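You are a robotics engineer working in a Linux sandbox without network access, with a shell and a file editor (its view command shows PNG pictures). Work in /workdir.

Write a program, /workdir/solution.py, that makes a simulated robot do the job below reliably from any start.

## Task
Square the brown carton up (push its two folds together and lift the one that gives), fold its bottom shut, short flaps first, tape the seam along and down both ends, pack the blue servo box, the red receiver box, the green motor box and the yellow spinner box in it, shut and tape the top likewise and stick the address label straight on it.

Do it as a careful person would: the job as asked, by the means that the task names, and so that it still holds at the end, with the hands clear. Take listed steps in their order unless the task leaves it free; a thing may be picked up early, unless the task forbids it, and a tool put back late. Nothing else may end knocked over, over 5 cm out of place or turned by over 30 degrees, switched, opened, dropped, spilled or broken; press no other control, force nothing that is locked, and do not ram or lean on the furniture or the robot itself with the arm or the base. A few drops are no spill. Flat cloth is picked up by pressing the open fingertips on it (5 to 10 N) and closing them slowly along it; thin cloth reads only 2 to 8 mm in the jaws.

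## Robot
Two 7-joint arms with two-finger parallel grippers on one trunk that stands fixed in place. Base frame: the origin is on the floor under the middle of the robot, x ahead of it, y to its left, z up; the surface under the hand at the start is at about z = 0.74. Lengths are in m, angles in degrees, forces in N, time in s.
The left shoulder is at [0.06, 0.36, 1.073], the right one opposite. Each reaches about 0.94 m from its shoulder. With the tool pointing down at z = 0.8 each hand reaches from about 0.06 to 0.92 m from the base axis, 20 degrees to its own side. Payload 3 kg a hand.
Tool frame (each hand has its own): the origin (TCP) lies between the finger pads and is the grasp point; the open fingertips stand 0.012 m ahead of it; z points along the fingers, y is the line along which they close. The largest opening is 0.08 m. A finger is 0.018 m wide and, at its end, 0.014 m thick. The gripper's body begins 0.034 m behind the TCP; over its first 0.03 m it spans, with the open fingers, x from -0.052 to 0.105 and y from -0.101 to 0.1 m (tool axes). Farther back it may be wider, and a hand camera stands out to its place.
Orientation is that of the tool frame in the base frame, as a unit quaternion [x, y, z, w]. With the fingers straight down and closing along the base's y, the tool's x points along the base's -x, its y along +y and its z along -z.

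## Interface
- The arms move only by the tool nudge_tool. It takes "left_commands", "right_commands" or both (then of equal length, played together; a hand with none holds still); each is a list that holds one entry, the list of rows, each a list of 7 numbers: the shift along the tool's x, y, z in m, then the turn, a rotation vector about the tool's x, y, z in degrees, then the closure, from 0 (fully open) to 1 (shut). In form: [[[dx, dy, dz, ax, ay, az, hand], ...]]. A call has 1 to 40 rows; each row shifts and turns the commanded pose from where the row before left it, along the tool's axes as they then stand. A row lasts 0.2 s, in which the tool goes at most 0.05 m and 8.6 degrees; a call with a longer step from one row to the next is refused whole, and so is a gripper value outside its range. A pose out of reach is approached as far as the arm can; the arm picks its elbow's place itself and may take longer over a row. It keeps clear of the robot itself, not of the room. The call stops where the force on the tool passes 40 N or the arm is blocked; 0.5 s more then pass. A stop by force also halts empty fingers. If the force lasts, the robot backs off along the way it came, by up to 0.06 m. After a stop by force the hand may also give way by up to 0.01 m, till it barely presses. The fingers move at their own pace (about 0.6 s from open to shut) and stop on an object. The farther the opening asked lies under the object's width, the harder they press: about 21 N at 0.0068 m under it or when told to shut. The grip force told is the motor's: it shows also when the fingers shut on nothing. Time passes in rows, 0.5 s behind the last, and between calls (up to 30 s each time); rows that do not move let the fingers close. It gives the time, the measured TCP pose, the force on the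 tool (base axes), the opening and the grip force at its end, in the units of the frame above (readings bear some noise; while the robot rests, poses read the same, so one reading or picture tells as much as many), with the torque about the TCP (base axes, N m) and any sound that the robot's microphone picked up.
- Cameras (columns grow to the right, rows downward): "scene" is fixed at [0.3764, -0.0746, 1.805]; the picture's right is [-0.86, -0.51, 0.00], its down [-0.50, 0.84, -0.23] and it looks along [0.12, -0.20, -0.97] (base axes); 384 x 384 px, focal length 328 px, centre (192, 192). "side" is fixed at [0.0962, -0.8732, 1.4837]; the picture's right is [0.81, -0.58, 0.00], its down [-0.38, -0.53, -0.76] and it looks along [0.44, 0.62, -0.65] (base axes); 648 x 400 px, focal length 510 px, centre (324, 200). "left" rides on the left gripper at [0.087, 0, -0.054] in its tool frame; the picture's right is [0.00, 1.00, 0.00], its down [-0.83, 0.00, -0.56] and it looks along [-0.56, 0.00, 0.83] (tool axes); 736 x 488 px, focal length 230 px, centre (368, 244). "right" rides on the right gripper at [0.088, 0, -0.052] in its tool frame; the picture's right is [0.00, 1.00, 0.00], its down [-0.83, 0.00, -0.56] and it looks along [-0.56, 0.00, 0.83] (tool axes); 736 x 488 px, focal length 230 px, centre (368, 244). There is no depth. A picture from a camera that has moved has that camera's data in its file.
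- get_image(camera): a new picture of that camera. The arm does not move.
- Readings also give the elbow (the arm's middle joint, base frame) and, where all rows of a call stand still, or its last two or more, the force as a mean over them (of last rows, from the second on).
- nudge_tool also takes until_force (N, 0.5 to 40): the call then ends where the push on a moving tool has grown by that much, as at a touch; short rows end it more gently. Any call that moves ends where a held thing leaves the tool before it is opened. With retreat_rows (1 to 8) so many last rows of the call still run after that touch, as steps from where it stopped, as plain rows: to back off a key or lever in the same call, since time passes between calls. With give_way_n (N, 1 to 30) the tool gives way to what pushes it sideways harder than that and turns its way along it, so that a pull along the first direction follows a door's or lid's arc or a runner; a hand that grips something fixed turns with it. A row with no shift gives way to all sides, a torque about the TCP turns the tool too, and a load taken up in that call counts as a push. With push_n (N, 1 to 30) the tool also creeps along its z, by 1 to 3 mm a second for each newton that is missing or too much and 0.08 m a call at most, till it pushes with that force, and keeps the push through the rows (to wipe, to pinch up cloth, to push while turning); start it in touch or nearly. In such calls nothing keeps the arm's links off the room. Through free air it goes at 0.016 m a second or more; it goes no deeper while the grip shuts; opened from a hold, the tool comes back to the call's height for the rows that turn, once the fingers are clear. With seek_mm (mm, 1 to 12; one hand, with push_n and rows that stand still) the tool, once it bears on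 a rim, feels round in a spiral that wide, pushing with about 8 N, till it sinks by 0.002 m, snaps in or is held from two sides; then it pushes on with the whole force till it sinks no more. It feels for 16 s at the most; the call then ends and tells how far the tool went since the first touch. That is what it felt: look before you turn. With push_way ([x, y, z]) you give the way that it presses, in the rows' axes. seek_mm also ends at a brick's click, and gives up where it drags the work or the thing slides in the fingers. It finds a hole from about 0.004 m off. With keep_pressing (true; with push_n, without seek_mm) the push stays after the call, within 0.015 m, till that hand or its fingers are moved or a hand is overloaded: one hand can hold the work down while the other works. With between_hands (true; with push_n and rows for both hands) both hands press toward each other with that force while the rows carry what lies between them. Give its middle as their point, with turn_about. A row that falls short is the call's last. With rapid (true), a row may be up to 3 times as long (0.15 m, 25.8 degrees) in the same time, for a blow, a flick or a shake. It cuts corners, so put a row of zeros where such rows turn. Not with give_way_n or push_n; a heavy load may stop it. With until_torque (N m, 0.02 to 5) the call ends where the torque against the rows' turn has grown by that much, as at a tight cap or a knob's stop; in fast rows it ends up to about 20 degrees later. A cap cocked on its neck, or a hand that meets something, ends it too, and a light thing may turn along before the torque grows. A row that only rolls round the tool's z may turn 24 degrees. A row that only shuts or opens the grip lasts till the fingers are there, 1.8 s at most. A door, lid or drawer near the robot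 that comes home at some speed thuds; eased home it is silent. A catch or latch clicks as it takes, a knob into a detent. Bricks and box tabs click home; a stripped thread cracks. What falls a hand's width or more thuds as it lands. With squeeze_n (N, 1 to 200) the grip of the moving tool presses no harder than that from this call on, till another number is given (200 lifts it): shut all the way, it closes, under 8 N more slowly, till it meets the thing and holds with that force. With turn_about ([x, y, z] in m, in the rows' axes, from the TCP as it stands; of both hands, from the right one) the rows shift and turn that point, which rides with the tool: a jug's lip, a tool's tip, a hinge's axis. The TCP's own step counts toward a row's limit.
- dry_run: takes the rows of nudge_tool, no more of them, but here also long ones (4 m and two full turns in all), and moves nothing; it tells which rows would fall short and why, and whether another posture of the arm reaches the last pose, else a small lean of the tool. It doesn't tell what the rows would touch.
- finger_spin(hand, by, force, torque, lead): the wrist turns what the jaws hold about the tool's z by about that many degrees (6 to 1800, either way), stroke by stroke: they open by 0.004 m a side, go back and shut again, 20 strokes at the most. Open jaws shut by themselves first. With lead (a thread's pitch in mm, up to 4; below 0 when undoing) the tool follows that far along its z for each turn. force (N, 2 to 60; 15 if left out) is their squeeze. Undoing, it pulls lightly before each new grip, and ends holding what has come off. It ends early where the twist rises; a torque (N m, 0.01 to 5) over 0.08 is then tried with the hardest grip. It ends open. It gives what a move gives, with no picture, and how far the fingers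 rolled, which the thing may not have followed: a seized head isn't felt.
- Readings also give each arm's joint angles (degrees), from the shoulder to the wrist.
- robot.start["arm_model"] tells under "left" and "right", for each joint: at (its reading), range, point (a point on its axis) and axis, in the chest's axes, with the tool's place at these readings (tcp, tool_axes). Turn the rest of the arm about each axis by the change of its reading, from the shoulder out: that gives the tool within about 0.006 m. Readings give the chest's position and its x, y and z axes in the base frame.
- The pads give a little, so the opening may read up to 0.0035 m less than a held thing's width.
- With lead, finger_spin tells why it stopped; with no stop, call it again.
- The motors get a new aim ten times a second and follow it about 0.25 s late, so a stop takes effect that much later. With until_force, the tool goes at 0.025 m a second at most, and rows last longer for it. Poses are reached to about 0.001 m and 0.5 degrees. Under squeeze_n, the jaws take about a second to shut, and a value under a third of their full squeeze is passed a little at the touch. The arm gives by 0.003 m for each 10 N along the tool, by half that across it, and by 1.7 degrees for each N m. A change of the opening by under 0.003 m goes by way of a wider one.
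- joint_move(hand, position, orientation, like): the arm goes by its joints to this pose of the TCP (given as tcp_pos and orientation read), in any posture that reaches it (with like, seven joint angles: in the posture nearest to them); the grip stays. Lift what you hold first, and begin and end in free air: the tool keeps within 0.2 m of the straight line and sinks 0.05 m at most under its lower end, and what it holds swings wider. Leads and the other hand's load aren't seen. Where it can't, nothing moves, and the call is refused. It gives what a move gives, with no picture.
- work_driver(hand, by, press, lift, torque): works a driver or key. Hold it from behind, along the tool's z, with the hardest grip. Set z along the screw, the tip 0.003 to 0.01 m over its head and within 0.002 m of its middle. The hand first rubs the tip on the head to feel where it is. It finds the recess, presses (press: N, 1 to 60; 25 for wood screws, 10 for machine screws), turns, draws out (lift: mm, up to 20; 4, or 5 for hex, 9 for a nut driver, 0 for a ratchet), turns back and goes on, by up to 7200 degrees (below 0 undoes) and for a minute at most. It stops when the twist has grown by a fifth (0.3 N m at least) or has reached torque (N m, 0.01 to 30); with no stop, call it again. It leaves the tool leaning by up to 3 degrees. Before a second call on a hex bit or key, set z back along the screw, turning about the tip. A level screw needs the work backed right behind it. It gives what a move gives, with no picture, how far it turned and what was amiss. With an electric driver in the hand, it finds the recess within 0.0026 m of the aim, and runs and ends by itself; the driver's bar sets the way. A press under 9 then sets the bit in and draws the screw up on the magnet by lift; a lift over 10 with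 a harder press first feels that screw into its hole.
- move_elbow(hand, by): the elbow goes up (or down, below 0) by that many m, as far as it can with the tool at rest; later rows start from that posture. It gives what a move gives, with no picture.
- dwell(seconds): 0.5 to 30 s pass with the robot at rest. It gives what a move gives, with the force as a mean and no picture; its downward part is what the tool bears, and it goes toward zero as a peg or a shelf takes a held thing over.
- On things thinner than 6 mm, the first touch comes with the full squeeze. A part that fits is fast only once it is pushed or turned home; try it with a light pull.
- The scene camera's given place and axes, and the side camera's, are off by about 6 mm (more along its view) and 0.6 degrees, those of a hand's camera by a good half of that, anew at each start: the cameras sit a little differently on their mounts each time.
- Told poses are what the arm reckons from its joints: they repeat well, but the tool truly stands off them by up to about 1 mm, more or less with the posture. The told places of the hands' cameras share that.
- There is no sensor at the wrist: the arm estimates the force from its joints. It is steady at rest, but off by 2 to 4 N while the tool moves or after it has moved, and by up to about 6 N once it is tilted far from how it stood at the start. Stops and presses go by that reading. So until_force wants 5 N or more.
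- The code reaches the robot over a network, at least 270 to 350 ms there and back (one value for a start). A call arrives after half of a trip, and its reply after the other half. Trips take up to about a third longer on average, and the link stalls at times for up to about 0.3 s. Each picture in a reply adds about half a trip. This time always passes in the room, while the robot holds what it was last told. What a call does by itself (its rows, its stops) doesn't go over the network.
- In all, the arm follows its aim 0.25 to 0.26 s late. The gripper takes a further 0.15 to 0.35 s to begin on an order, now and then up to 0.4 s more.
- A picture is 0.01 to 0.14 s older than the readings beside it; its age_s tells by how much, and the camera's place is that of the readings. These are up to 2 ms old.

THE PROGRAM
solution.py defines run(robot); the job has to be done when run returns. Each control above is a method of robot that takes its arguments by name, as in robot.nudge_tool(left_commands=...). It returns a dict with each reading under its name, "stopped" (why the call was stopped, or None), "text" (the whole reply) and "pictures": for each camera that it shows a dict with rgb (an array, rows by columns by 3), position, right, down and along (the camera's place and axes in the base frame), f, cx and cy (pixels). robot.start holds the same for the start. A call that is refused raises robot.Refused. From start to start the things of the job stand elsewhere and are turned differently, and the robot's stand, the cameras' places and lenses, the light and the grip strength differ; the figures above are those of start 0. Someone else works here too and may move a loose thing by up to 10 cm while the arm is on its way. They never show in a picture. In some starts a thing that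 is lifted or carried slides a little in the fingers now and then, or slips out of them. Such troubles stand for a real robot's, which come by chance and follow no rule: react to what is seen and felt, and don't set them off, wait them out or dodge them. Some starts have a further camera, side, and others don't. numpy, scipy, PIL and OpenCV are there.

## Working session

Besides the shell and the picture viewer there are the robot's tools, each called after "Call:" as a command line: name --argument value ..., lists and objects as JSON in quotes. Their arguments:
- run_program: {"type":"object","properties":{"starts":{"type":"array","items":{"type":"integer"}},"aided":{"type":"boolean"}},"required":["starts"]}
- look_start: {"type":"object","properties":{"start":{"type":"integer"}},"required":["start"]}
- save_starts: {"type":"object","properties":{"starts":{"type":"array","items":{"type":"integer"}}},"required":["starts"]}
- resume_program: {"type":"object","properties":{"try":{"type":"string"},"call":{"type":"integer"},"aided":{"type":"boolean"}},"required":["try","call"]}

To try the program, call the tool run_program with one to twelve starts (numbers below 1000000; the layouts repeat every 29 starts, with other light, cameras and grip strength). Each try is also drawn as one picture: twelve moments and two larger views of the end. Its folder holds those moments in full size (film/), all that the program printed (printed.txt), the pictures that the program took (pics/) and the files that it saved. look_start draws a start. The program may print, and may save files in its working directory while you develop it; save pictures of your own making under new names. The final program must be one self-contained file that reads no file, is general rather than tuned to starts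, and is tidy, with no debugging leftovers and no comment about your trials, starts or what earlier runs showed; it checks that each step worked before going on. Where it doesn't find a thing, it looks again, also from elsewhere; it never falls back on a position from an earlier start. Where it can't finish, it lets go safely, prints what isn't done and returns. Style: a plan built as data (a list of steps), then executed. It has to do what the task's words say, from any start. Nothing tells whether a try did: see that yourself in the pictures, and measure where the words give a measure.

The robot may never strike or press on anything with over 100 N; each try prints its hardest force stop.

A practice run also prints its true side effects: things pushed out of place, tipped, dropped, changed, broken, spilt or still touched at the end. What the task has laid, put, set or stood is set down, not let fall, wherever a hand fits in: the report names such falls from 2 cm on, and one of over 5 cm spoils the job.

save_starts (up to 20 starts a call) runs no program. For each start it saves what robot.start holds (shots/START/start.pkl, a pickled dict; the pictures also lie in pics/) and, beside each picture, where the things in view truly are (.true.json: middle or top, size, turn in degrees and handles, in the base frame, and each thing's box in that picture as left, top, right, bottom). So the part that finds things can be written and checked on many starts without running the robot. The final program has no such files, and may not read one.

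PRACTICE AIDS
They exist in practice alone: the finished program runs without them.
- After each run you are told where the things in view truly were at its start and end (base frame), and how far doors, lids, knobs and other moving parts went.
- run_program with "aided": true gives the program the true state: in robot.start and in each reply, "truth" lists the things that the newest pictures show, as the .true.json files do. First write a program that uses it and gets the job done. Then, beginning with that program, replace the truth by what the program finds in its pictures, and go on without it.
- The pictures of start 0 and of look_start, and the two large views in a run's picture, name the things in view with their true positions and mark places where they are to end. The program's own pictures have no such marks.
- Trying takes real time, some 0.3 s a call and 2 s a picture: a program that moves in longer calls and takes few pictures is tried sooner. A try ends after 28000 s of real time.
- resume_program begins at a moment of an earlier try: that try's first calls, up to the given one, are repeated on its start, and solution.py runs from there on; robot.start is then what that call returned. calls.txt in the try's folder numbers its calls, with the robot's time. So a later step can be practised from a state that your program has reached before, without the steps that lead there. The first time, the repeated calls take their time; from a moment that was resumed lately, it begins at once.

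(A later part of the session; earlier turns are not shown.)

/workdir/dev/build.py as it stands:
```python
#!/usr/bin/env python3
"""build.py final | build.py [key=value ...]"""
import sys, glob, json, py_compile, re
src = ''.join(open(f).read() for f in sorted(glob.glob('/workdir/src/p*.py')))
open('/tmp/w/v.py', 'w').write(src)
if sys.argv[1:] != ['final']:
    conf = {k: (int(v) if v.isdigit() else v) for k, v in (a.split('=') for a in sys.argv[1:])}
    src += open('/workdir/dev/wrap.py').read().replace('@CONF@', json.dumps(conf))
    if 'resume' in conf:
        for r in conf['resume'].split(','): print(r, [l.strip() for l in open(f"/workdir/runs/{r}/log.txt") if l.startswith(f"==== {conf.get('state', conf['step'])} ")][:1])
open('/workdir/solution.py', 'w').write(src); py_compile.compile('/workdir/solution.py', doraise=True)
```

```bash
cd /workdir; cat src/p1_base.py src/p7_run.py
```

```text
"""Square a flat carton up, tape its bottom, pack it, tape its top and label it.

The hands' cameras find each thing by fitting its outline. Every motion is laid out in the
frame of the thing that it works on; the places of work are chosen for reach and clearance.
PLAN, at the end, lists the steps. Each step looks, acts and checks, and is tried again if
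its check fails.
"""
import contextlib
import itertools
import math
from collections import namedtuple

import cv2
import numpy as np
from scipy.optimize import least_squares
from scipy.spatial import cKDTree
from scipy.spatial.transform import Rotation

X, Y, Z = np.eye(3)
HANDS = ("left", "right")
SHOULDER = {"left": np.array([0.06, 0.36, 1.073]), "right": np.array([0.06, -0.36, 1.073])}
TABLE = 0.74

# The carton: half length and width to the walls' middles, and heights over its middle.
LENGTH, WIDTH, HEIGHT, CARD, FLAP = 0.1067, 0.0767, 0.0505, 0.002, 0.075
SHORT_HINGE = 0.047
ON_FLAPS, ON_BOTTOM = TABLE + HEIGHT + FLAP + 0.0005, TABLE + HEIGHT + 0.0015
FLOOR = TABLE + 0.007
TUBE = HEIGHT + FLAP

BOXES = {
    "blue": (0.045, 0.060, 0.028),
    "red": (0.042, 0.065, 0.024),
    "green": (0.048, 0.055, 0.040),
    "yellow": (0.040, 0.055, 0.036),
}

# The label and its feeder, about the label's middle, x pointing into the feeder.
LABEL, LABEL_Z = (0.114, 0.076), TABLE + 0.075
FEEDER = ((-0.026, -0.059, TABLE), (0.082, 0.059, TABLE + 0.072))

# The tape gun about its roller, x pointing away from the handle and y toward the roll.
GUN_ROLL, ROLL = np.array([-0.105, 0.06, 0]), 0.0535
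GUN_HANDLE = ((-0.2935, 0.0233, -0.016), (-0.1655, 0.0432, 0.015))
GUN_GRASP, GRASP_OFFSET, GUN_OPENING = np.array([-0.187, 0.033, 0]), 0.008, 0.056
# How it lies, as (roll, pitch, height of the roller): on its proper side, on the other one, or on its back.
GUN_LIES = (0, 0, TABLE + 0.029), (-184, -3, TABLE + 0.027), (-90, -21.5, TABLE + 0.148)


class Trouble(Exception):
    """A motion or a check failed."""


class OutOfReach(Trouble):
    """An arm fell short of a pose."""


def require(condition, complaint):
    if not condition:
        raise Trouble(complaint)


# ---------------------------------------------------------------- geometry
# A pose is (position, rotation matrix). A site is (x, y, yaw in degrees) on the table.

def vec(*values):
    return np.array(values, float)


def unit(v):
    return np.asarray(v, float) / np.linalg.norm(v)


def sin(degrees):
    return math.sin(math.radians(degrees))


def cos(degrees):
    return math.cos(math.radians(degrees))


def wrap(degrees, period=360):
    return (degrees + period / 2) % period - period / 2


def spin(rotation_vector):
    return cv2.Rodrigues(np.array(rotation_vector, float))[0]


def turn(axis, degrees):
    return spin(unit(axis) * math.radians(degrees))


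def between(first, second):
    """The rotation vector from one orientation to another, in the first one's axes."""
    return Rotation.from_matrix(first.T @ second).as_rotvec()


def frame(z, x):
    z = unit(z)
    x = unit(x - z * np.dot(x, z))
    return np.column_stack([x, np.cross(z, x), z])


DOWN = frame(-Z, -X)


def lean(toward, degrees, camera_side):
    """Fingers down, but pointing so many degrees toward a level direction."""
    return turn(np.cross(toward, Z), degrees) @ frame(-Z, camera_side)


def at(site, points):
    """Points of a site's frame in the base frame."""
    return np.asarray(points) @ turn(Z, site[2]).T + vec(site[0], site[1], 0)


def placed(site, poses):
    return [(at(site, p), turn(Z, site[2]) @ R) for p, R in poses]


def beside(site, x, y, yaw=0.0):
    return vec(*at(site, (x, y, 0))[:2], site[2] + yaw)


def gap(site, other):
    return np.linalg.norm(np.subtract(site, other) * (1, 1, 0.002))


def agree(pose, other, distance, degrees):
    return math.dist(pose[0], other[0]) < distance and np.linalg.norm(between(pose[1], other[1])) < math.radians(degrees)


def moved(pose, shift):
    return pose[0] + shift, pose[1]


def backed(pose, distance):
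    return moved(pose, -distance * pose[1][:, 2])


def allow_for(slide, pose):
    """The pose that brings a held thing to the same place after it has slid in the fingers."""
    x, z, degrees = slide
    R = pose[1] @ turn(Y, -degrees)
    return pose[0] - R @ vec(x, 0, z), R


def ramp(start, end, pace):
    """Even steps from start to end, both included."""
    return np.linspace(start, end, max(1, math.ceil(abs(end - start) / pace)) + 1)


def swing_twist(hand, pose):
    """An orientation as a tilt and a turn about the vertical, on the side that the wrist can take."""
    p, R = pose
    axis = np.cross(-Z, R[:, 2])
    swing = axis * math.atan2(np.linalg.norm(axis), -R[2, 2]) / max(np.linalg.norm(axis), 1e-9)
    level = spin(-swing) @ R @ DOWN.T
    middle = wrist_middle(hand, pose)
    return swing, middle + wrap(math.degrees(math.atan2(level[1, 0], level[0, 0])) - middle)


def wrist_turn(hand, pose):
    return abs(swing_twist(hand, pose)[1] - wrist_middle(hand, pose))


def wrist_middle(hand, pose):
    x, y, _ = pose[0] - 0.21 * pose[1][:, 2] - SHOULDER[hand]
    return math.degrees(math.atan2(y, x)) + 45


def blend(hand, first, last, count=10):
    (swing0, twist0), (swing1, twist1) = swing_twist(hand, first), swing_twist(hand, last)
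    return [(first[0] + (last[0] - first[0]) * k,
             spin(swing0 + (swing1 - swing0) * k) @ turn(Z, twist0 + (twist1 - twist0) * k) @ DOWN)
            for k in np.linspace(0, 1, count + 1)]


def strain(hand, p, R):
    """By how much poses lie beyond the arm's easy reach, or too near its shoulder."""
    along = R[..., 2]
    wrist = p - 0.2104 * along - SHOULDER[hand]
    distance = np.linalg.norm(wrist, axis=-1)
    ahead = np.sum(wrist * along, axis=-1)
    stretch = np.hypot(ahead, np.sqrt(np.maximum(distance ** 2 - ahead ** 2, 0)) - 0.088)
    return np.maximum(stretch - 0.69, 0.28 - distance)


def within_reach(hand, pose, slack=0.0):
    """The pose, drawn toward the shoulder as far as the arm needs."""
    back = unit((SHOULDER[hand] - pose[0] + 0.21 * pose[1][:, 2]) * (1, 1, 0))
    while slack < strain(hand, *pose) > strain(hand, *moved(pose, back * 0.005)):
        pose = moved(pose, back * 0.005)
    return pose


# ---------------------------------------------------------------- clearance

def block(low, high):
    return np.array(list(itertools.product(*zip(low, high))), float)


def lattice(low, high, pitch=0.022):
    return np.array(list(itertools.product(*(ramp(a, b, pitch) for a, b in zip(low, high)))))


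def ring(radius, z, count=12):
    return np.array([(radius * cos(a), radius * sin(a), z) for a in np.arange(count) * 360 / count])


HAND_BODY = np.vstack([
    lattice((-0.017, -0.104, -0.1), (0.017, 0.104, -0.035), 0.035),
    lattice((-0.032, -0.06, -0.1), (0.032, 0.06, -0.035), 0.04),
    lattice((-0.055, -0.016, -0.083), (-0.032, 0.016, -0.047), 0.04),
    [(x, y, z) for x, z in ((0.098, -0.048), (0.113, -0.071), (0.09, -0.086), (0.07, -0.06)) for y in (-0.014, 0.014)],
    ring(0.045, -0.11), ring(0.07, -0.15), ring(0.055, -0.2), ring(0.055, -0.26),
])


def hand_points(pose, opening=0.0):
    fingers = [(x, side * (opening / 2 + out), z) for x in (-0.009, 0.009) for side in (-1, 1)
               for out, z in ((0, 0.012), (0.015, 0.012), (0.02, -0.012), (0.026, -0.034))]
    return np.vstack([HAND_BODY, fingers]) @ pose[1].T + pose[0]


class Solid:
    """A block that things keep clear of."""

    def __init__(self, corners):
        edges = corners[[4, 2, 1]] - corners[0]
        self.middle, self.half = corners.mean(axis=0), np.linalg.norm(edges, axis=1) / 2
        self.axes = edges.T / (2 * self.half)

    def distance(self, points):
        over = np.abs((points - self.middle) @ self.axes) - self.half
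        return np.linalg.norm(np.maximum(over, 0), axis=-1) + np.minimum(over.max(axis=-1), 0)


def clearance(points, solids):
    """The least distance of a cloud of points, or of each in a stack of clouds, from the solids."""
    return np.min([solid.distance(points).min(axis=-1) for solid in solids], axis=0)


# ---------------------------------------------------------------- the arms

class Arms:
    """Moves the hands through poses given in the base frame."""

    def __init__(self, robot):
        self.robot, self.reading = robot, robot.start
        self.opening = {hand: robot.start[hand + "_width"] for hand in HANDS}
        self.aim = {hand: self.pose(hand) for hand in HANDS}

    def pose(self, hand):
        return vec(*self.reading[hand + "_tcp_pos"]), Rotation.from_quat(self.reading[hand + "_orientation"]).as_matrix()

    def force(self, hand):
        return vec(*self.reading[hand + "_contact_force"])

    def width(self, hand):
        return self.reading[hand + "_width"]

    def wait(self, seconds):
        self.reading = self.robot.dwell(seconds=seconds)

    def move(self, left=None, right=None, pace=0.04, degrees=8.0, **options):
        """Go through the poses, both hands in step. Tells whether a touch ended the move."""
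        ways = {hand: [self.aim[hand], *way] for hand, way in zip(HANDS, (left, right)) if way}
        rows = {hand: [] for hand in ways}
        for legs in zip(*(zip(way, way[1:]) for way in ways.values())):
            turns = [between(a[1], b[1]) for a, b in legs]
            count = math.ceil(max(1, *(np.linalg.norm(b[0] - a[0]) / pace - 1e-6 for a, b in legs),
                                  *(math.degrees(np.linalg.norm(t)) / degrees - 1e-6 for t in turns)))
            for hand, (a, b), t in zip(ways, legs, turns):
                rows[hand] += [(a[0] + (b[0] - a[0]) * k, a[1] @ spin(t * k)) for k in np.arange(1, count + 1) / count]
        total = len(next(iter(rows.values())))
        size = math.ceil(total / math.ceil(total / 40))
        return any(self.play({hand: rows[hand][i:i + size] for hand in rows}, options) for i in range(0, total, size))

    def play(self, rows, options):
        commands = {}
        for hand, poses in rows.items():
            closure = float(np.clip(1 - self.opening[hand] / 0.08, 0, 1))
            commands[hand + "_commands"] = [[
                [*map(float, a[1].T @ (b[0] - a[0])), *map(float, np.degrees(between(a[1], b[1]))), closure]
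                for a, b in zip([self.aim[hand], *poses], poses)]]
        self.reading = self.robot.nudge_tool(**commands, **options)
        stop = self.reading["stopped"] or next((s for s in self.reading["text"].split("\n") if "out of reach" in s), None)
        if stop is None:
            self.aim.update({hand: poses[-1] for hand, poses in rows.items()})
            return False
        self.aim.update({hand: self.pose(hand) for hand in (HANDS if self.reading["stopped"] else rows)})
        if self.reading["stopped"]:
            require("until_force" in options, stop)
        elif not all(agree(self.aim[hand], poses[-1], 0.01, 5) for hand, poses in rows.items()):
            raise OutOfReach(stop)
        return bool(self.reading["stopped"])

    def pair(self, site, pairs, **options):
        """Move both hands through (left, right) poses of a site's frame."""
        return self.move(*(placed(site, way) for way in zip(*pairs)), **options)

    def go(self, hand, *poses, **options):
        return self.move(**{hand: poses}, **options)

    def shift(self, hand, *shifts, **options):
        return self.go(hand, *(moved(self.aim[hand], s) for s in shifts), **options)

    def grip(self, hand, opening):
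        self.opening[hand] = opening
        self.go(hand, self.aim[hand])
        return self.width(hand)

    def travel(self, ceiling, left=None, right=None, tries=3, **options):
        """Rise till the whole hand is over the ceiling, cross over, and sink to the pose."""
        ways = {}
        for hand, goal in zip(HANDS, (left, right)):
            if goal is not None:
                way = [moved(pose, Z * max(0.0, ceiling - hand_points(pose)[:, 2].min())) for pose in blend(hand, self.aim[hand], goal)]
                slacks = [0.012] + [0.0] * (len(way) - 2) + [0.012]
                ways[hand] = [within_reach(hand, pose, slack) for pose, slack in zip(way, slacks)] + [goal]
        try:
            self.move(**ways, **{"pace": 0.048, "degrees": 8.4, **options})
        except OutOfReach:
            if tries == 1:
                raise
            self.travel(ceiling, left, right, tries - 1, **options)

    def take_posture(self, hand, pose, joints):
        """In free air: go to the pose in the posture nearest to these joint angles."""
        self.reading = self.robot.joint_move(hand=hand, position=pose[0].tolist(), like=list(joints),
                                             orientation=Rotation.from_matrix(pose[1]).as_quat().tolist())
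        self.aim[hand] = self.pose(hand) if self.reading["stopped"] else pose
        require(not self.reading["stopped"], self.reading["stopped"])

    def settle(self):
        """With empty hands at rest: draw the sum of all the rows toward the measured poses."""
        for hand in HANDS:
            (p, R), (measured, axes) = self.aim[hand], self.pose(hand)
            self.aim[hand] = (p + measured) / 2, R @ spin(between(R, axes) / 2)
ATTEMPTS = 7


def attempt(robot, name, action, *arguments):
    """Tells whether the action went through."""
    try:
        action(*arguments)
        return True
    except (Trouble, robot.Refused, ValueError) as trouble:
        print(f"While trying to {name}: {trouble}")
        return False


def run(robot):
    job, index, settled, setbacks = Job(robot), 0, True, [0] * len(PLAN)
    while index < len(PLAN) and max(setbacks) < ATTEMPTS:
        step = PLAN[index]
        if not settled:
            settled = attempt(robot, "find the things again", job.recover)
            setbacks[index] += not settled
        elif attempt(robot, step.name, step.action, job, *step.arguments):
            index += 1
        else:
            setbacks[index] += 1
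            index, settled = index - step.back, False
    if index < len(PLAN):
        attempt(robot, "let go", job.let_go)
        print("Not done: " + "; ".join(step.name for step in PLAN[index:]))
    else:
        print("The carton is packed, taped and labelled.")
```

```bash
cd /workdir; cat src/p4_bench.py
```

```text
# ---------------------------------------------------------------- the things

class Carton:
    """Where the carton is and how it stands: lying (middle None) with its wall's angle, or upright with its flaps'."""

    def __init__(self, site, middle, angles, skew=0.0):
        self.site, self.middle, self.angles, self.skew = vec(*site), middle, vec(*angles), skew

    def top(self):
        """The height of the shut flaps."""
        return self.middle + HEIGHT + CARD

    def shape(self, *angles):
        return tube_shape(angles[0]) if self.middle is None else upright_shape(self.middle, *angles)

    def pieces(self):
        return [at(self.site, piece) for piece in self.shape(*self.angles, self.skew)]

    def solids(self):
        """Blocks round the body and round each flap with the room under it, since a hand's points could straddle thin card."""
        pieces = self.shape(*self.angles, self.skew)
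        clouds = [np.vstack(pieces)] if self.middle is None else [np.vstack([piece, piece * (0.6, 0.5, 0) + Z * TABLE]) for piece in pieces]
        return [Solid(at(self.site, block(cloud.min(axis=0), cloud.max(axis=0)))) for cloud in clouds]

    def fitted(self, pictures, values, leeway, **options):
        """The carton fitted to the pictures from these values on, and the share of its outline that agrees."""
        spread = SITE_SPREAD + (leeway,) * len(self.angles) + (2,)
        values, support = fit(pictures, "card", standing(self.shape), values, spread, **options)
        return Carton(values[:3], self.middle, values[3:-1], values[-1]), support

    def values(self):
        return vec(*self.site, *self.angles, self.skew)

    def refit(self, pictures):
        """The carton as the pictures show it near its site, with any angles."""
        choices = np.arange(2, 120, 8) if self.middle is None else np.arange(-110, 91, 10)
        model, values = standing(self.shape), self.fitted(pictures, self.values(), 5)[0].values()
        for index in range(3, len(values) - 1):
            trials = [np.where(np.arange(len(values)) == index, angle, values) for angle in (values[index], *choices)]
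            values = max(trials, key=lambda trial: overlap(pictures, "card", model(trial)) - 2 * abs(trial - values).sum())
        return self.fitted(pictures, values, 10)

    def seek(self, pictures, reach=0.14):
        """The same, if it may have been moved."""
        found, (x, y, yaw) = self.refit(pictures), self.site
        others = [(2,), (30,), (60,), (88,)] if self.middle is None else [found[0].angles]
        for angles in [self.angles] + others:
            if found[1] < 0.55:
                region = x - reach, x + reach, y - reach, y + reach
                site = search(pictures, "card", self.shape(*angles), yaw + np.arange(-84, 85, 6), region)[0]
                found = max(found, Carton(site, self.middle, angles).refit(pictures), key=lambda entry: entry[1])
        return found


Grasp = namedtuple("Grasp", "shortfall hand quarter tilt askew")


class Box:
    """A box, with its size as it stands and the height that it stands on."""

    def __init__(self, site, size, base=TABLE):
        self.site, self.size, self.base = vec(*site), size, base

    def corners(self):
        return at(self.site, box_shape(self.size, self.base)[0])

    def solids(self):
        return [Solid(self.corners())]

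    def pose(self, grasp, askew=0):
        R = turn(Z, self.site[2] + 90 * grasp.quarter + askew) @ DOWN @ turn(Y, grasp.tilt)
        return vec(*self.site[:2], self.base + self.size[2] - 0.001), R

    def width(self, grasp):
        return self.size[1 - grasp.quarter % 2]

    def opening(self, grasp):
        return min(self.width(grasp) + 0.022, 0.08)


class Gun:
    """The tape gun. Unless it lies on its proper side, its side plate makes the fingers take it farther out."""

    def __init__(self, site, lie=GUN_LIES[0]):
        self.site, self.lie = vec(*site), lie
        self.quarter = round(lie[0] / 90)
        self.out = 0.016 if self.quarter else 0.0

    def middle(self):
        return beside(self.site, -0.14, 0.05)

    def pieces(self):
        return [at(self.site, piece) for piece in gun_shape(*self.lie)]

    def blocks(self):
        parts = [block((-x, -y, -0.029), (x, y, 0.029)) + GUN_ROLL for x, y in ((0.055, 0.03), (0.03, 0.055))]
        parts += [block((-0.07, -0.013, -0.029), (0.013, 0.03, 0.029)), block(*GUN_HANDLE)]
        return [at(self.site, lying(part, *self.lie)) for part in parts]

    def solids(self):
        return [Solid(corners) for corners in self.blocks()]

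    def grasp(self, backward=0, out=0.0, tilt=0):
        """The hand's pose on the handle, so far out toward its end. Its camera is over that end at 0 and over the roll at 180."""
        axes = turn(Y, self.lie[1]) @ turn(X, wrap(self.lie[0], 90))
        point = lying(GUN_GRASP - X * (self.out + out), *self.lie) + axes[:, 2] * GRASP_OFFSET
        return placed(self.site, [(point, axes @ turn(Z, backward) @ DOWN @ turn(Y, tilt))])[0]

    def drawn(self, pivot, x, y, yaw):
        """The gun, turned about a point and shifted."""
        return Gun(beside((pivot[0] + x, pivot[1] + y, yaw), *self.site[:2] - pivot[:2], self.site[2]), self.lie)

    def load(self, *hold):
        """Points all over the gun, in the frame of the tool that grasps it."""
        p, R = self.grasp(*hold)
        return (thinned(filled(self.blocks()), 0.02) - p) @ R


class Feeder:
    def __init__(self, site):
        self.site = vec(*site)

    def solids(self):
        label = block((-LABEL[0] / 2, -0.046, LABEL_Z - 0.006), (LABEL[0] / 2, 0.046, LABEL_Z + 0.002))
        return [Solid(at(self.site, corners)) for corners in (block(*FEEDER), label)]


# ---------------------------------------------------------------- where to work

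ELBOW_ROOM = 0.012
PACKING_TILTS, ANY_TILTS = (22, 12, 30), (10, 0, 22, -12, 34, 46)


def filled(pieces):
    """Points all over the pieces."""
    return np.vstack([a + (b - a) * np.linspace(0, 1, 2 + int(np.linalg.norm(b - a) / 0.025))[:, None]
                      for piece in pieces for a, b in itertools.combinations(piece, 2)])


def thinned(points, pitch=0.012):
    return points[np.unique(np.round(points / pitch), axis=0, return_index=True)[1]]


def lack(needed, had):
    return np.maximum(needed - had, 0)


class Stage:
    """The room that the hands and the carton need at one place of work, in the carton's frame."""

    def __init__(self, wish, footing, pieces, pairs=(), left=(), right=()):
        self.wish, self.footing = vec(*wish), footing
        self.poses = {"left": [*left, *(pair[0] for pair in pairs)], "right": [*right, *(pair[1] for pair in pairs)]}
        points = np.vstack([filled(pieces)] + [hand_points(pose) for hand in HANDS for pose in self.poses[hand]])
        self.points = thinned(points[(points[:, 2] < TABLE + 0.11) | (points[:, 0] > 0.16)])

    def costs(self, bench, sites):
        """How unfit each of these sites, all of one yaw, is for the work."""
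        shifts, yaw = (sites * (1, 1, 0))[:, None], (0, 0, sites[0, 2])
        points = at(yaw, self.points) + shifts
        room = clearance(points, bench.fixtures())
        cost = 3 * lack(0.02, room) + 12 * lack(0.006, room) + 4 * lack(bench.front + self.footing, sites[:, 0])
        for hand in HANDS:
            p, R = map(np.array, zip(*placed(yaw, self.poses[hand])))
            cost += 8 * lack(strain(hand, p + shifts, R).max(axis=1), 0)
        for box in bench.boxes.values():
            cost += 0.012 * (clearance(points, box.solids()) < ELBOW_ROOM)
        return cost + np.linalg.norm((sites - self.wish) * (0.5, 1, 0.002), axis=1)

    def cost(self, bench, site):
        return self.costs(bench, vec(*site)[None])[0]

    def best_site(self, bench, extra=lambda sites: 0):
        xs, ys = self.wish[0] + ramp(-0.09, 0.09, 0.01), self.wish[1] + ramp(-0.09, 0.06, 0.01)
        grids = [plane(xs, ys, yaw).reshape(-1, 3) for yaw in (-10, -5, 0, 5, 10)]
        return np.vstack(grids)[np.argmin(np.concatenate([self.costs(bench, sites) + extra(sites) for sites in grids]))]


def tape_poses(top):
    """The gun's extremes, with some to spare at the near end, where the elbow is bent most."""
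    return [taping(LENGTH + 0.022, top - 0.055, 112), taping(LENGTH, top, 110), taping(-LENGTH - 0.01, top, 20),
            taping(-LENGTH - 0.01, top - 0.055, 20), taping(-LENGTH - 0.05, top - 0.055, 55), taping(-LENGTH - 0.055, top, 45)]


def stages():
    """The places where the carton is opened, where its bottom is shut, where it is packed, and labelled."""
    high, low = ON_FLAPS + HEIGHT + CARD, ON_BOTTOM + HEIGHT + CARD
    return {
        "lying": Stage((0.53, -0.3, 0), 0.09, tube_shape(2) + tube_shape(90) + tube_shape(135),
                       [(backstop(angle, -0.012), in_fold(angle, -0.012)) for angle in (2, 24, 60, 90)]
                       + [clamp(TABLE + 0.108, LENGTH + out, 35, 0) for out in (0, 0.03)]),
        "bottom up": Stage((0.565, -0.31, 5), 0.115, [np.vstack([ring(0.135, z) for z in (TABLE, high)])],
                           [clamp(ON_FLAPS, LENGTH + 0.03, 15, 90), placed((0, 0, 90), on_short_flaps(-25)),
                            on_long_flaps(ON_FLAPS, -25), clamp(ON_FLAPS - 0.015, WIDTH + 0.02, 35, -90),
                            clamp(ON_FLAPS - 0.015, WIDTH, 35, -90)],
                           [over_seam(high, 0), beside_seam(high, 0)], tape_poses(high)),
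        "top up": Stage((0.545, -0.315, 5), 0.105, upright_shape(ON_BOTTOM, -60, -25, -125, -125),
                        [clamp(ON_BOTTOM + 0.015, WIDTH + out, 28, 90) for out in (0, 0.03)]
                        + [in_long_flaps(-125), on_long_flaps(ON_BOTTOM, -78)],
                        [on_rim(0), over_seam(low, 0), beside_seam(low, 0)], tape_poses(low) + [on_short_flap(X, -48)]),
        "label": Stage((0.56, -0.31, 3), 0.08, upright_shape(ON_BOTTOM, 90, 90, 90, 90), [],
                       [on_label(0.015, 0), on_label(0.1, 0)], [laying(angle) for angle in (51, 13)]),
    }


class Bench:
    """What is known of the table and the things on it."""

    def __init__(self, front, mat, leaflet):
        self.front, self.mat, self.leaflet = front, mat, leaflet
        self.feeder = self.gun = None
        self.boxes, self.misses = {}, []

    def area(self):
        return self.front, self.front + 0.52, self.mat - 0.85, self.mat - 0.015

    def fixtures(self, gun=True):
        leaflet = Solid(block((0, -0.8, 0), (0.1, -0.2, 0.3)) @ turn(Y, 30).T + vec(self.leaflet, 0, TABLE))
        kit = Solid(block((0, self.mat - 1.2, TABLE), (1.2, self.mat - 0.88, TABLE + 0.075)))
        return [leaflet, kit] + self.feeder.solids() + (self.gun.solids() if gun else [])

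    def solids(self, but=None):
        """Everything on the table except the carton and the named thing."""
        return self.fixtures(but != "gun") + [box.solids()[0] for name, box in self.boxes.items() if name != but]

    def shortfall(self, hand, pose, opening, solids):
        """What a hand lacks in room and reach to come to a pose on a box, and a lesser cost for comfort."""
        cloths = Solid(block((0, self.mat + 0.025, TABLE), (1.2, 0.6, TABLE + 0.085)))
        way = pose, backed(pose, 0.03), backed(pose, 0.075), moved(backed(pose, 0.075), Z * 0.05)
        points, twist = np.vstack([hand_points(station, opening) for station in way]), wrist_turn(hand, pose)
        room, from_cloths = min(clearance(points, solids), points[:, 2].min() - TABLE), clearance(points, [cloths])
        missed = sum(other == hand and agree(tried, pose, 0.012, 23) for other, tried in self.misses)
        return (lack(0.005, room) + lack(strain(hand, *pose), 0.012) + 0.001 * lack(twist, 138) + 0.1 * lack(-0.01, from_cloths)
                + 0.02 * missed,
                0.1 * lack(0.015, min(room, from_cloths)) + 3e-6 * twist)

    def best_grasp(self, box, solids, tilts=ANY_TILTS, hands=HANDS):
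        """The grasp with most room and easiest reach."""
        ranked = []
        for choice in itertools.product(hands, range(4), tilts, (0, -12, 12)):
            grasp = Grasp(0, *choice)
            shortfall, cost = self.shortfall(grasp.hand, box.pose(grasp, grasp.askew), box.opening(grasp), solids)
            cost += 2e-5 * (abs(grasp.tilt - tilts[0]) + 4 * abs(grasp.askew)) + 0.02 * box.width(grasp) + 5e-4 * (grasp.hand == "left")
            ranked.append((shortfall + cost, grasp._replace(shortfall=shortfall)))
        return min(ranked)[1]

    def packing_grasp(self, box, solids):
        return self.best_grasp(box, solids, PACKING_TILTS, ["right"])

    def slide(self, start, goal):
        """The sites through which the flat carton is best drawn from one site to another. It turns only while it slides."""
        points, fixtures = thinned(filled(tube_shape(2))), self.fixtures()
        first, last = beside(start, 0, -0.075), beside(goal, 0, -0.075)
        ways = [np.vstack([np.linspace(first, first + (last - first) * shares + vec(*detour, 0), 7),
                           np.linspace(first + (last - first) * shares + vec(*detour, 0), last, 7)[1:]])
                for shares in ((0.5, 0.5, 0.5), (0.7, 0.7, 0.1), (0.1, 0.1, 0.9), (1, 0, 0.5), (0, 1, 0.5))
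                for detour in ((0, 0), (-0.025, 0), (0, 0.02), (0, -0.02))]

        def cost(way):
            room = clearance(np.array([at(beside(site, 0, 0.075), points) for site in way]), fixtures)
            length = np.linalg.norm(np.diff(way[:, :2], axis=0), axis=1).sum()
            return np.sum(lack(0.015, room)) + 0.05 * length + 0.2 * lack(0.003 * abs(goal[2] - start[2]), length)

        return [beside(site, 0, 0.075) for site in min(ways, key=cost)]

    def spot_for(self, name, grasp, busy, carton):
        """The box put down anew, out of the busy points, where it can be taken from beside the carton's solids."""
        box, solids = self.boxes[name], self.solids(name)
        on_gun = hand_points(self.gun.grasp(), 0.075)
        busy = np.vstack([busy, on_gun[on_gun[:, 2] < TABLE + 0.075]])
        grid = plane(ramp(self.front + 0.045, 0.84, 0.015), ramp(self.mat - 0.78, self.mat - 0.04, 0.015), TABLE + 0.02).reshape(-1, 3)
        room = np.minimum(clearance(grid[:, None], solids), cKDTree(busy[:, :2]).query(grid[:, :2])[0])
        costs = (6 * lack(0.06, room) + 0.3 * np.linalg.norm(grid[:, :2] - box.site[:2], axis=1)
                 + 6 * lack(strain(grasp.hand, grid, DOWN), 0.03))
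        ranked = []
        for index, heading in itertools.product(np.argsort(costs)[:90], (0, 90, 180, -90)):
            there = Box((*grid[index, :2], heading - 90 * grasp.quarter), box.size)
            shortfall = (self.shortfall(grasp.hand, there.pose(grasp), box.opening(grasp), solids)[0]
                         + lack(0.014, clearance(busy, there.solids())) + lack(0.012, clearance(filled([there.corners()]), solids)))
            ranked.append((costs[index] + 30 * shortfall + 1e-4 * abs(wrap(there.site[2] - box.site[2])), there))
        ranked = sorted(ranked, key=lambda entry: entry[0])[:30]
        return min(ranked, key=lambda entry: entry[0] + 20 * self.packing_grasp(entry[1], solids + carton).shortfall)[1]

    def gun_hold(self, gun, carton, holds=((0,), (180,))):
        """Of these ways to grasp the gun, the one that lacks least, after what it lacks."""
        solids = self.solids("gun") + carton + gun.solids()[:-1]
        ranked = [(round(self.shortfall("right", gun.grasp(*hold), GUN_OPENING, solids)[0], 3), hold) for hold in holds]
        return min(ranked, key=lambda entry: entry[0])

    def gun_drag(self, hold, carton):
        """The gun all along the way on which a hand with this hold draws it into the open."""
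        pivot, solids = self.gun.grasp(*hold)[0], self.solids("gun") + carton
        ways = [[self.gun.drawn(pivot, x * k, y * k, yaw * k ** 2) for k in np.arange(1, 7) / 6]
                for x in ramp(-0.1, 0.1, 0.05) for y in ramp(0.12, -0.24, 0.06) for yaw in ramp(-60, 60, 30)]
        load = self.gun.load(*hold)

        def cost(way):
            poses = [gun.grasp(*hold) for gun in way]
            room = clearance(np.array([np.vstack([load @ R.T + p, hand_points((p, R))]) for p, R in poses]), solids)
            return (lack(0.01, room).sum() + lack(self.front + 0.06, way[-1].middle()[0]) + 0.01 * gap(way[-1].site, self.gun.site)
                    + 3 * self.gun_hold(way[-1], carton)[0] + 3 * self.gun_hold(way[-1], carton, [hold])[0])

        return min(ways, key=cost)

    def gun_way(self, first, last, load, carton):
        """The right hand's way with the gun, no higher than the table and the things on it demand."""
        solids = self.solids("gun") + carton + [Solid(block((0, -2, 0), (2, 2, TABLE)))]
        way, levels = [within_reach("right", pose) for pose in blend("right", first, last, 20)], TABLE + np.arange(0.03, 0.5, 0.01)

        def lowest(p, R):
            points = np.vstack([load @ R.T, hand_points((0, R), 0.02)]) + p * (1, 1, 0)
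            return levels[clearance(points + levels[:, None, None] * Z, solids) < 0.03].max(initial=levels[0]) + 0.01

        heights = vec(first[0][2], *(lowest(*pose) for pose in way[1:-1]), last[0][2])
        apart = np.abs(np.subtract.outer(range(len(way)), range(len(way))))
        heights = np.max(heights - 0.03 * lack(apart, 1), axis=1)
        return [(vec(*p[:2], z), R) for (p, R), z in zip(way, heights)] + [last]
```

```bash
cd /workdir; cat src/p5_eyes.py; cat /tmp/w/t3.py; cat dev/wrap.py
```

```text
# ---------------------------------------------------------------- finding things

SURVEY = [
    (view((0.45, 0.02, 1.15), (0.72, -0.06, TABLE), 80), view((0.44, -0.5, 1.15), (0.66, -0.5, TABLE), 90)),
    (view((0.42, 0.08, 1.02), (0.78, -0.2, TABLE), 52), view((0.44, -0.62, 1.02), (0.82, -0.42, TABLE), 118)),
    (view((0.58, 0.06, 1.08), (0.64, 0.01, TABLE), 55), view((0.6, -0.6, 1.08), (0.65, -0.57, TABLE), 125)),
    (view((0.66, 0.13, 1.12), (0.66, -0.17, TABLE), 0), view((0.58, -0.66, 1.12), (0.58, -0.38, TABLE), 180)),
]
SITE_SPREAD = (0.02, 0.02, 20)


class Eyes:
    """The cameras on the hands."""

    def __init__(self, robot, arms):
        self.robot, self.arms = robot, arms
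        self.mounts, self.casts = {hand: np.zeros(6) for hand in HANDS}, {}

    def look(self, *hands, hiding=True):
        """Pictures by these hands' cameras; what the other hand may cover is left out."""
        pictures = [Picture(hand, self.robot.get_image(camera=hand)["pictures"][hand], self.arms.width(hand), self.mounts[hand])
                    for hand in hands]
        for picture in pictures if self.casts else ():
            other = HANDS[picture.hand == "left"]
            points = hand_points(self.arms.pose(other), self.arms.width(other))
            ahead = points[(points - picture.eye) @ picture.axes[:, 2] > 0.02]
            picture.hide([ahead] if hiding and len(ahead) else [])
            picture.balance(self.casts[picture.hand])
        return pictures

    def survey(self, ceiling):
        """Pictures of the whole table. The first survey also calibrates the cameras."""
        pictures = []
        self.arms.opening.update(left=0.08, right=0.08)
        for pair in SURVEY:
            self.arms.travel(ceiling, *pair)
            pictures += self.look(*HANDS)
        if not self.casts:
            self.mounts = calibrate(pictures)
            for picture in pictures:
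                picture.correct(self.mounts[picture.hand])
            self.casts = {hand: table_cast([p for p in pictures if p.hand == hand]) for hand in HANDS}
            for picture in pictures:
                picture.balance(self.casts[picture.hand])
        return pictures

    def slide_of(self, picture, kind, corners, bend, turns=(0,)):
        """How a thing has slid in the right hand, as (x, z, turn about y), and the support.

        Its corners are given in the tool's frame. It may also have bent or twisted about the axis bend.
        """
        p, R = self.arms.pose("right")

        def model(values):
            x, z, pitch, y, bent = values
            return [p + (corners @ (turn(Y, pitch) @ turn(bend, bent)).T + vec(x, y, z)) @ R.T]

        values, support = likeliest((fit([picture], kind, model, vec(0, 0, degrees, 0, 0), (0.006, 0.005, 5, 0.001, 2),
                                         (24, 16, 12, 8, 5, 3, 3)) for degrees in turns), 0.85)
        return values[:3], support


def likeliest(candidates, enough=1.0):
    """Of (thing, support) pairs the best supported one, or the first that has enough."""
    best = None, -1.0
    for candidate in candidates:
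        best = max(best, candidate, key=lambda entry: entry[1])
        if best[1] >= enough:
            break
    return best


def find(pictures, kind, pieces, yaws, region, turns=(0,), count=1, **options):
    """Fits of a rigid shape, each as (site, support)."""
    return [fit(pictures, kind, standing(lambda: pieces), site + Z * extra, SITE_SPREAD, **options)
            for site in search(pictures, kind, pieces, yaws, region, count) for extra in turns]


def find_gun(pictures, bench):
    """The gun on its proper side, or else in any way that it may have fallen."""
    def fits(lie, region, seen):
        return [(Gun(site, lie), support) for site, support in find(seen, "gun", gun_shape(*lie), np.arange(-180, 180, 6), region, count=2)]

    def tilted(gun):
        values, support = fit(pictures, "gun", standing(gun_shape), (*gun.site, *gun.lie), SITE_SPREAD + (6, 6, 0.015))
        return Gun(values[:3], values[3:]), support - 0.08

    usual = bench.front + 0.05, bench.front + 0.65, -1.0, -0.35
    best = likeliest(fits(GUN_LIES[0], usual, [picture for picture in pictures if picture.hand == "right"]))
    if best[1] >= 0.6:
        return best
    anywhere = bench.front - 0.1, bench.front + 0.65, -1.0, bench.mat - 0.22
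    found = [entry for lie in GUN_LIES for entry in fits(lie, anywhere, pictures)]
    return likeliest([best] + found + [tilted(gun) for gun, _ in found])


def find_feeder(pictures, bench):
    """The feeder, at the site of its label."""
    region, fits = (bench.front + 0.1, bench.front + 0.6, -0.35, bench.mat), []
    for site, support in find(pictures, "dark", feeder_shape(), np.arange(-45, 46, 6), region, (-30, 0, 30), 3):
        site, more = find_label(pictures, site)
        fits.append((Feeder(site), (support + more) / 2))
    return likeliest(fits)


def find_flat(pictures, bench):
    site, support = find(pictures, "card", tube_shape(2), np.arange(-90, 90, 6), bench.area())[0]
    return Carton(site, None, [2]), support


def find_box(pictures, name, region, bases):
    """A box that stands on any of its faces, at one of these heights."""
    def fits(size, base):
        site, support = likeliest(find(pictures, name, box_shape(size, base), np.arange(0, 180, 15), region,
                                       range(0, 180, 30), 3, reaches=(6, 4, 3, 3)))
        return Box(site, size, base), support - 0.12 * (size != BOXES[name])

    a, b, c = BOXES[name]
    return likeliest((fits(size, base) for base in bases for size in ((a, b, c), (c, b, a), (a, c, b))), 0.65)


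def find_label(pictures, site, z=LABEL_Z - 0.001, leeway=1):
    """The label near a site, lying flat at a height."""
    return fit(pictures, "paper", standing(lambda: label_shape(z)), site, leeway * vec(0.004, 0.004, 2), np.repeat((6 * leeway, 4, 3), 2))


def tape_cover(pictures, carton):
    """The taped share of the seam, and of the upper part of the near and the far wall."""
    end, top = LENGTH + CARD, carton.top()

    def share(views, line):
        points = at(carton.site, line + vec(-0.055, -0.008, 0.008, 0.055)[:, None, None] * Y)
        browns = [sample([picture], "brown", points) for picture in views]
        return np.mean(np.max([np.min(b[1:3], axis=0) - np.mean(b[::3], axis=0) for b in browns], axis=0) > 0.13)

    walls = [share([p for p in pictures if side * (p.eye[0] - carton.site[0]) > end],
                   np.linspace((side * end, 0, top - 0.01), (side * end, 0, top - 0.035), 10)) for side in (-1, 1)]
    return [share(pictures, np.linspace((0.008 - end, 0, top), (end - 0.008, 0, top), 50)), *walls]
from ld import *
import re
class A:
    def pose(s,h): return vec(*s.r['right_tcp_pos']), Rotation.from_quat(s.r['right_orientation']).as_matrix()
def one(e,picture,corners,start):
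    p,R=e.arms.pose('right')
    def model(values):
        x, z, pitch, y, bent = values
        return [p + (corners @ (turn(Y, pitch) @ turn(Z, bent)).T + vec(x, y, z)) @ R.T]
    v,q=fit([picture], 'red', model, vec(*start, 0, 0), (0.006, 0.005, 5, 0.001, 2),(24, 16, 12, 8, 5, 3, 3))
    return v[:3],q
for run in sys.argv[1:]:
    P=shots(run,keep=lambda s:s['who'].startswith('tape') and s['hand']=='right' and 0.015<s['reading']['right_width']<0.03)
    e=Eyes(None,A()); handle=(block(*GUN_HANDLE) - GUN_GRASP - Z * GRASP_OFFSET) @ DOWN; out=[]; out0=[]
    last=0; lt=-1e9
    for p in P:
        e.arms.r=p.meta['reading']
        t=e.arms.r['clock']
        if t-lt>25: last=0; out.append('|'); out0.append('|')
        lt=t
        v0,q0=one(e,p,handle,(0,0,0)); out0.append(f"{v0[2]:.1f}/{v0[1]*1000:.0f}/{q0*100:.0f}")
        best=one(e,p,handle,(0,0,last))
        if best[1]<0.85:
            o=likeliest((one(e,p,handle,(0,0,last+d)) for d in (5,-5,10,-10,15,-15)),0.85)
            if o[1]>0.85 or o[1]>best[1]+0.15: best=o
        v,q=best
        if q>0.5: last=v[2]
        out.append(f"{v[2]:.1f}/{v[1]*1000:.0f}/{q*100:.0f}")
    print(run,'OLD',' '.join(out0)); print(run,'NEW',' '.join(out))


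# ================================================================ development wrapper
import pickle, sys, os, time, json
CONF = json.loads('@CONF@')
BIN = open('shots.bin', 'wb')
LOG = open('log.txt', 'w', buffering=1)
def log(*a): print(*a, file=LOG)
def mm(v, k=1000, d=0): return ",".join(f"{x*k:.{d}f}" for x in v)
def thing(T, name): return next((t for t in T or [] if t['name'] == name), None)

SEEN = {}
def brief(T):
    out = ''
    for s, key in brief_all(T):
        if SEEN.get(key) != s.replace('-0 ', '0 '): out += s
        SEEN[key] = s.replace('-0 ', '0 ')
    return out

def brief_all(T):
    for t in sorted(T or [], key=lambda t: t['name']):
        n = t['name']; s = ''
        if n == 'brown carton': s += f"C[{mm(t['centre'])} y{t['yaw']:.0f} t{t['tilt']}] "
        elif n.startswith('brown carton') and 'now' in t:
            w = n.split()[2:]; s += w[0][0].upper() + w[1][0] + f"={t['now']:.0f} "
        elif 'centre' in t and (n.endswith(' box') or 'gun' in n or 'label' in n):
            s += f"{'gun' if 'gun' in n else n[:3]}[{mm(t['centre'])} y{t.get('yaw', 0):.0f} t{t.get('tilt')}] "
        yield s, n

class Spy:
    def __init__(self, robot):
        self.robot, self.start, self.Refused, self.n, self.truth, self.last = robot, robot.start, robot.Refused, 0, robot.start.get('truth'), robot.start
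        self.shots, self.peak = [], 0
    def __getattr__(self, name):
        def call(**k):
            self.n += 1
            r = getattr(self.robot, name)(**k)
            self.truth = r.get('truth', self.truth)
            who = next((f.f_code.co_name + ':' + str(f.f_lineno) for f in frames() if isinstance(f.f_locals.get('self'), Job) and f.f_code.co_name not in ('reach', 'carry', 'look_from', 'park', 'lay')), '')
            s = f"[{self.n}] {name[:5]} {who}"
            if name == 'get_image':
                shot = r['pictures'][k['camera']]; png = cv2.imencode('.png', np.asarray(shot['rgb'], np.uint8), [cv2.IMWRITE_PNG_COMPRESSION, 1])[1].tobytes()
                shot = {**shot, 'rgb': (BIN.tell(), len(png))}; BIN.write(png)
                self.shots.append(dict(n=self.n, hand=k['camera'], shot=shot, who=who, truth=r.get('truth'), reading={a: b for a, b in self.last.items() if a not in ('pictures', 'truth', 'arm_model', 'text')}))
            elif 'clock' in r:
                self.last = r
                s += f" t{r['clock']:.0f}"
                for h in HANDS:
                    if name != 'nudge_tool' or h + '_commands' in k:
                        s += f" |{h[0].upper()} {mm(r[h+'_tcp_pos'])} F{mm(r[h+'_contact_force'],1)} w{r[h+'_width']*1000:.1f} q{mm(r[h+'_joint angles'],1)}"
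                    self.peak = max(self.peak, np.linalg.norm(r[h + '_contact_force']))
                if r['stopped']: s += ' STOP ' + str(r['stopped'])
                s += ''.join(' <' + l + '>' for l in r['text'].split('\n') if 'heard' in l or 'out of reach' in l)
            t = brief(r.get('truth'))
            if t or name != 'get_image': log(s + (' ## ' + t if t else ''))
            return r
        return call

def frames():
    f = sys._getframe(1)
    while f: yield f; f = f.f_back

def true_carton(T, like):
    f = thing(T, 'brown carton')
    if not f: return None
    if like.middle is None:
        w = thing(T, 'brown carton left wall') or thing(T, 'brown carton right wall')
        b = thing(T, 'brown carton back wall')
        angle = w['now'] if w and 'left' in w['name'] else 180 - b['now'] if b else like.angles[0]
        return Carton((*f['centre'][:2], wrap(f['yaw'] + 90)), None, [angle])
    other = thing(T, 'brown carton back wall') or thing(T, 'brown carton inside')
    if not other: return None
    a = turn(Z, f['yaw']) @ Y
    c = (vec(*f['centre']) + other['centre']) / 2 if 'centre' in other else vec(*f['centre']) + a * np.sign(a @ (vec(*other['top']) - f['centre'])) * WIDTH
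    site = vec(c[0], c[1], like.site[2] + wrap(f['yaw'] - like.site[2], 180))
    angles = like.angles.copy()
    for t in T:
        if t['name'].startswith('brown carton') and t['name'].endswith('flap') and t['pivot'][2] > c[2]:
            d = turn(Z, site[2]).T @ (vec(*t['pivot']) - c)
            angles[int(d[0] > 0) if abs(d[0]) > abs(d[1]) else 2 + int(d[1] > 0)] = t['now']
    return Carton(site, like.middle, angles)

def pack_obj(o):
    if isinstance(o, (Carton, Box, Gun, Feeder, Bench)): return ('@', type(o).__name__, {k: pack_obj(v) for k, v in vars(o).items()})
    return {k: pack_obj(v) for k, v in o.items()} if isinstance(o, dict) else o
def unpack_obj(o):
    if isinstance(o, tuple) and len(o) == 3 and isinstance(o[0], str) and o[0] == '@':
        x = object.__new__(globals()[o[1]]); vars(x).update({k: unpack_obj(v) for k, v in o[2].items()}); return x
    return {k: unpack_obj(v) for k, v in o.items()} if isinstance(o, dict) else o

def dump_state(job):
    return dict(n=job.arms.robot.n, opening=job.arms.opening, aim=job.arms.aim, mounts=job.eyes.mounts, casts=job.eyes.casts,
                job=pack_obj({k: v for k, v in vars(job).items() if k not in ('arms', 'eyes', 'stages', 'put_down', 'crease_heights')}))

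def load_state(job, S):
    job.arms.robot.n = S['n']; job.arms.opening, job.arms.aim = S['opening'], S['aim']
    job.eyes.mounts, job.eyes.casts = S['mounts'], S['casts']
    if 'job' in S:
        vars(job).update(unpack_obj(S['job'])); vars(job.bench).setdefault('misses', []); g = job.bench.gun; job.bench.gun = g if hasattr(g, 'lie') else Gun(g.site); return
    job.carton = Carton(**S['carton']); b = S['bench']
    job.bench = Bench(b['front'], b['mat'], b['leaflet']); job.bench.gun = Gun(b['gun']); job.bench.feeder = Feeder(b['feeder'])
    job.bench.boxes = {k: Box(**v) for k, v in b['boxes'].items()}; job.sites = S['rest']['sites']
    job.packed = {k: Box((0, 0, 0), BOXES[k]) for k in S['rest']['packed']}

_see, _stock, _seek, _fit, _cover, _attempt = Job.see_carton, Job.take_stock, Carton.seek, fit, tape_cover, attempt
def fit(*a, **k):
    v, q = _fit(*a, **k); f = sys._getframe(1)
    if f.f_code.co_name == 'slide_of': log(f"   SLIDE {a[1]} {mm(v[:2],1000,1)} {v[2]:.1f} q{q:.2f}")
    elif isinstance(f.f_locals.get('self'), Job) or sys._getframe(2).f_code.co_name in ('confirm_carton', 'take_label', 'press_label'):
        log(f"   FIT {a[1]} {mm(v[:2])} {v[2]:.1f} q{q:.2f} d {mm(v[:2]-a[3][:2])} {v[2]-a[3][2]:.1f}")
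    return v, q
def seek(self, *a, **k):
    c, q = _seek(self, *a, **k); seek.q = q; return c, q
def tape_cover(*a):
    r = _cover(*a); log('   TAPE', np.round(r, 2)); return r
def see(job):
    spy, belief = job.arms.robot, pickle.loads(pickle.dumps(vars(job.carton)))
    try: return _see(job)
    finally:
        c = job.carton; t = true_carton(spy.truth, c)
        spy.shots[-1]['belief'] = belief; spy.shots[-1]['true'] = t and dict(vars(t))
        s = f"   SEE {mm(c.site[:2])} y{c.site[2]:.1f} a{mm(c.angles,1)} sk{c.skew:.0f} q{getattr(seek, 'q', 0):.2f}"
        if t:
            e = c.site - t.site; s += f" err {mm(e[:2],1000,1)} y{e[2]:.1f} true {mm(t.angles,1)}" + (' BAD' if np.abs(e * (1, 1, 0.0015)).max() > 0.0035 else '')
        log(s)
def stock(job):
    _stock(job); b = job.bench; f = lambda v: f"{mm(v[:2])},{v[2]:.0f}"
    log(f"   STOCK front {b.front:.3f} mat {b.mat:.3f} leaflet {b.leaflet:.3f} carton {f(job.carton.site)} gun {f(b.gun.site)} {np.round(b.gun.lie,3)} feeder {f(b.feeder.site)}",
        *(f"{k}{'*' * (k in job.packed)} {f(v.site)} h{v.size[2]*1000:.0f} z{v.base*1000:.0f}" for k, v in {**b.boxes, **job.packed}.items()))
Job.see_carton, Job.take_stock, Carton.seek = see, stock, seek
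PLAN[0] = PLAN[0]._replace(action=stock)
ATTEMPTS = CONF.get('attempts', ATTEMPTS)
_run, _Job = run, Job

def run(robot):
    global attempt, Job, PLAN
    spy = Spy(robot); job = _Job(spy); first = CONF.get('step', 0); names = [s.name for s in PLAN]
    if CONF.get('resume'):
        states = [pickle.load(open(f"/workdir/runs/{r}/state{CONF.get('state', first)}.pkl", 'rb')) for r in CONF['resume'].split(',')]
        load_state(job, min(states, key=lambda S: sum(np.linalg.norm(S['aim'][h][0] - job.arms.pose(h)[0]) for h in HANDS)))
    PLAN = [s._replace(back=min(s.back, i)) for i, s in enumerate(PLAN[first:CONF.get('last', 99) + 1])]
    def attempt(robot, name, action, *arguments):
        index = names.index(name) if name in names else 99
        if index < 99 and not os.path.exists(f'state{index}.pkl'): pickle.dump(dump_state(job), open(f'state{index}.pkl', 'wb'))
        log(f"==== {index} {name} after call {spy.n} cpu {time.process_time():.0f}"); spy.peak = 0
        def logged(*a):
            try: action(*a)
            except Exception as e: log('   TROUBLE', repr(e)[:150]); raise
        ok = _attempt(robot, name, logged, *arguments)
        log(f"   peak {spy.peak:.0f}", {k: np.round(v, 3).tolist() for k, v in job.sites.items()} if index == 1 else '')
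        return ok
    _Job.__new__ = lambda *a: job; _Job.__init__ = lambda *a: None
    try: _run(spy)
    finally:
        pickle.dump(dump_state(job), open(f'state{first + len(PLAN)}.pkl', 'wb'))
        BIN.close()
        pickle.dump(dict(shots=spy.shots, mounts=job.eyes.mounts, casts=job.eyes.casts), open('shots.pkl', 'wb'))
```

```bash
cd /tmp/w; cp -r /workdir/src /tmp/w/src_090; /workdir/dev/build.py attempts=7; (time python3 t3.py 089:101 089:107 089:100 089:103) 2>&1 | grep -v OLD
```

```text
089:101 NEW | -0.6/2/93 5.7/-0/86 5.6/1/77 5.2/-0/85 5.5/1/85 5.4/0/84 5.8/1/88 5.4/1/82 5.4/0/82 5.2/0/78 5.3/-0/74 5.2/0/69 5.3/-0/74 5.1/-0/74 4.9/-0/76 | -0.7/2/96 8.8/2/79 10.3/1/62 8.5/-0/79 7.9/-0/79 8.1/-0/76 8.3/-0/81 13.7/-0/69 14.0/-0/57 14.1/-0/71 13.9/-0/64
089:107 NEW | -0.5/-0/95 7.5/-1/85 7.4/-1/80 7.2/-1/82 7.2/-1/76 7.2/-0/76 7.4/0/88 7.8/1/86 7.4/0/85 7.5/1/89 7.8/1/85 7.1/-1/74 7.1/-0/70 7.1/-1/74 7.3/-0/77 | -0.2/0/96 6.1/-1/81 6.4/0/86 6.0/-1/82 5.9/-1/77 6.3/0/97 7.8/2/88 7.0/2/89 6.2/0/95 6.2/0/86 5.9/-0/93 5.9/0/95 5.9/-0/93 5.6/-1/96 5.5/-1/92
089:100 NEW | -0.4/1/96 -0.3/-0/93 -0.0/0/94 -0.3/0/95 -0.4/-0/94 -0.4/0/95 -0.1/-0/94 -0.1/0/93 -0.2/0/93 -0.2/0/92 -0.1/0/95 0.4/-0/49 0.4/-0/52 0.1/0/59 0.3/-0/66 | -0.3/0/95 -0.2/-1/94 -0.3/0/90 -0.1/0/96 -0.4/-0/91 -0.4/-1/92 -0.3/-0/94 -0.4/-0/90 -0.3/-0/92 -0.1/-0/89 0.2/-1/97 -0.2/-0/88 -0.2/-0/64 -0.2/-1/59 -0.6/-1/80
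089:103 NEW | -0.0/2/94 3.8/1/94 4.0/2/96 3.8/1/94 4.0/1/96 3.9/1/95 4.0/1/93 4.0/1/94 4.1/1/95 4.0/1/93 4.1/1/95 3.9/0/94 4.0/0/88 4.0/0/86 3.6/0/91 | -0.2/2/95 3.3/1/95 3.0/1/98 3.1/1/95 3.2/1/95 3.5/1/93 3.3/1/95 3.2/1/95 3.0/1/94 3.0/1/94 3.0/1/95 3.0/0/88 3.3/1/92 3.2/1/93 3.0/1/90

real	0m7.024s
user	0m6.612s
sys	0m0.592s
```

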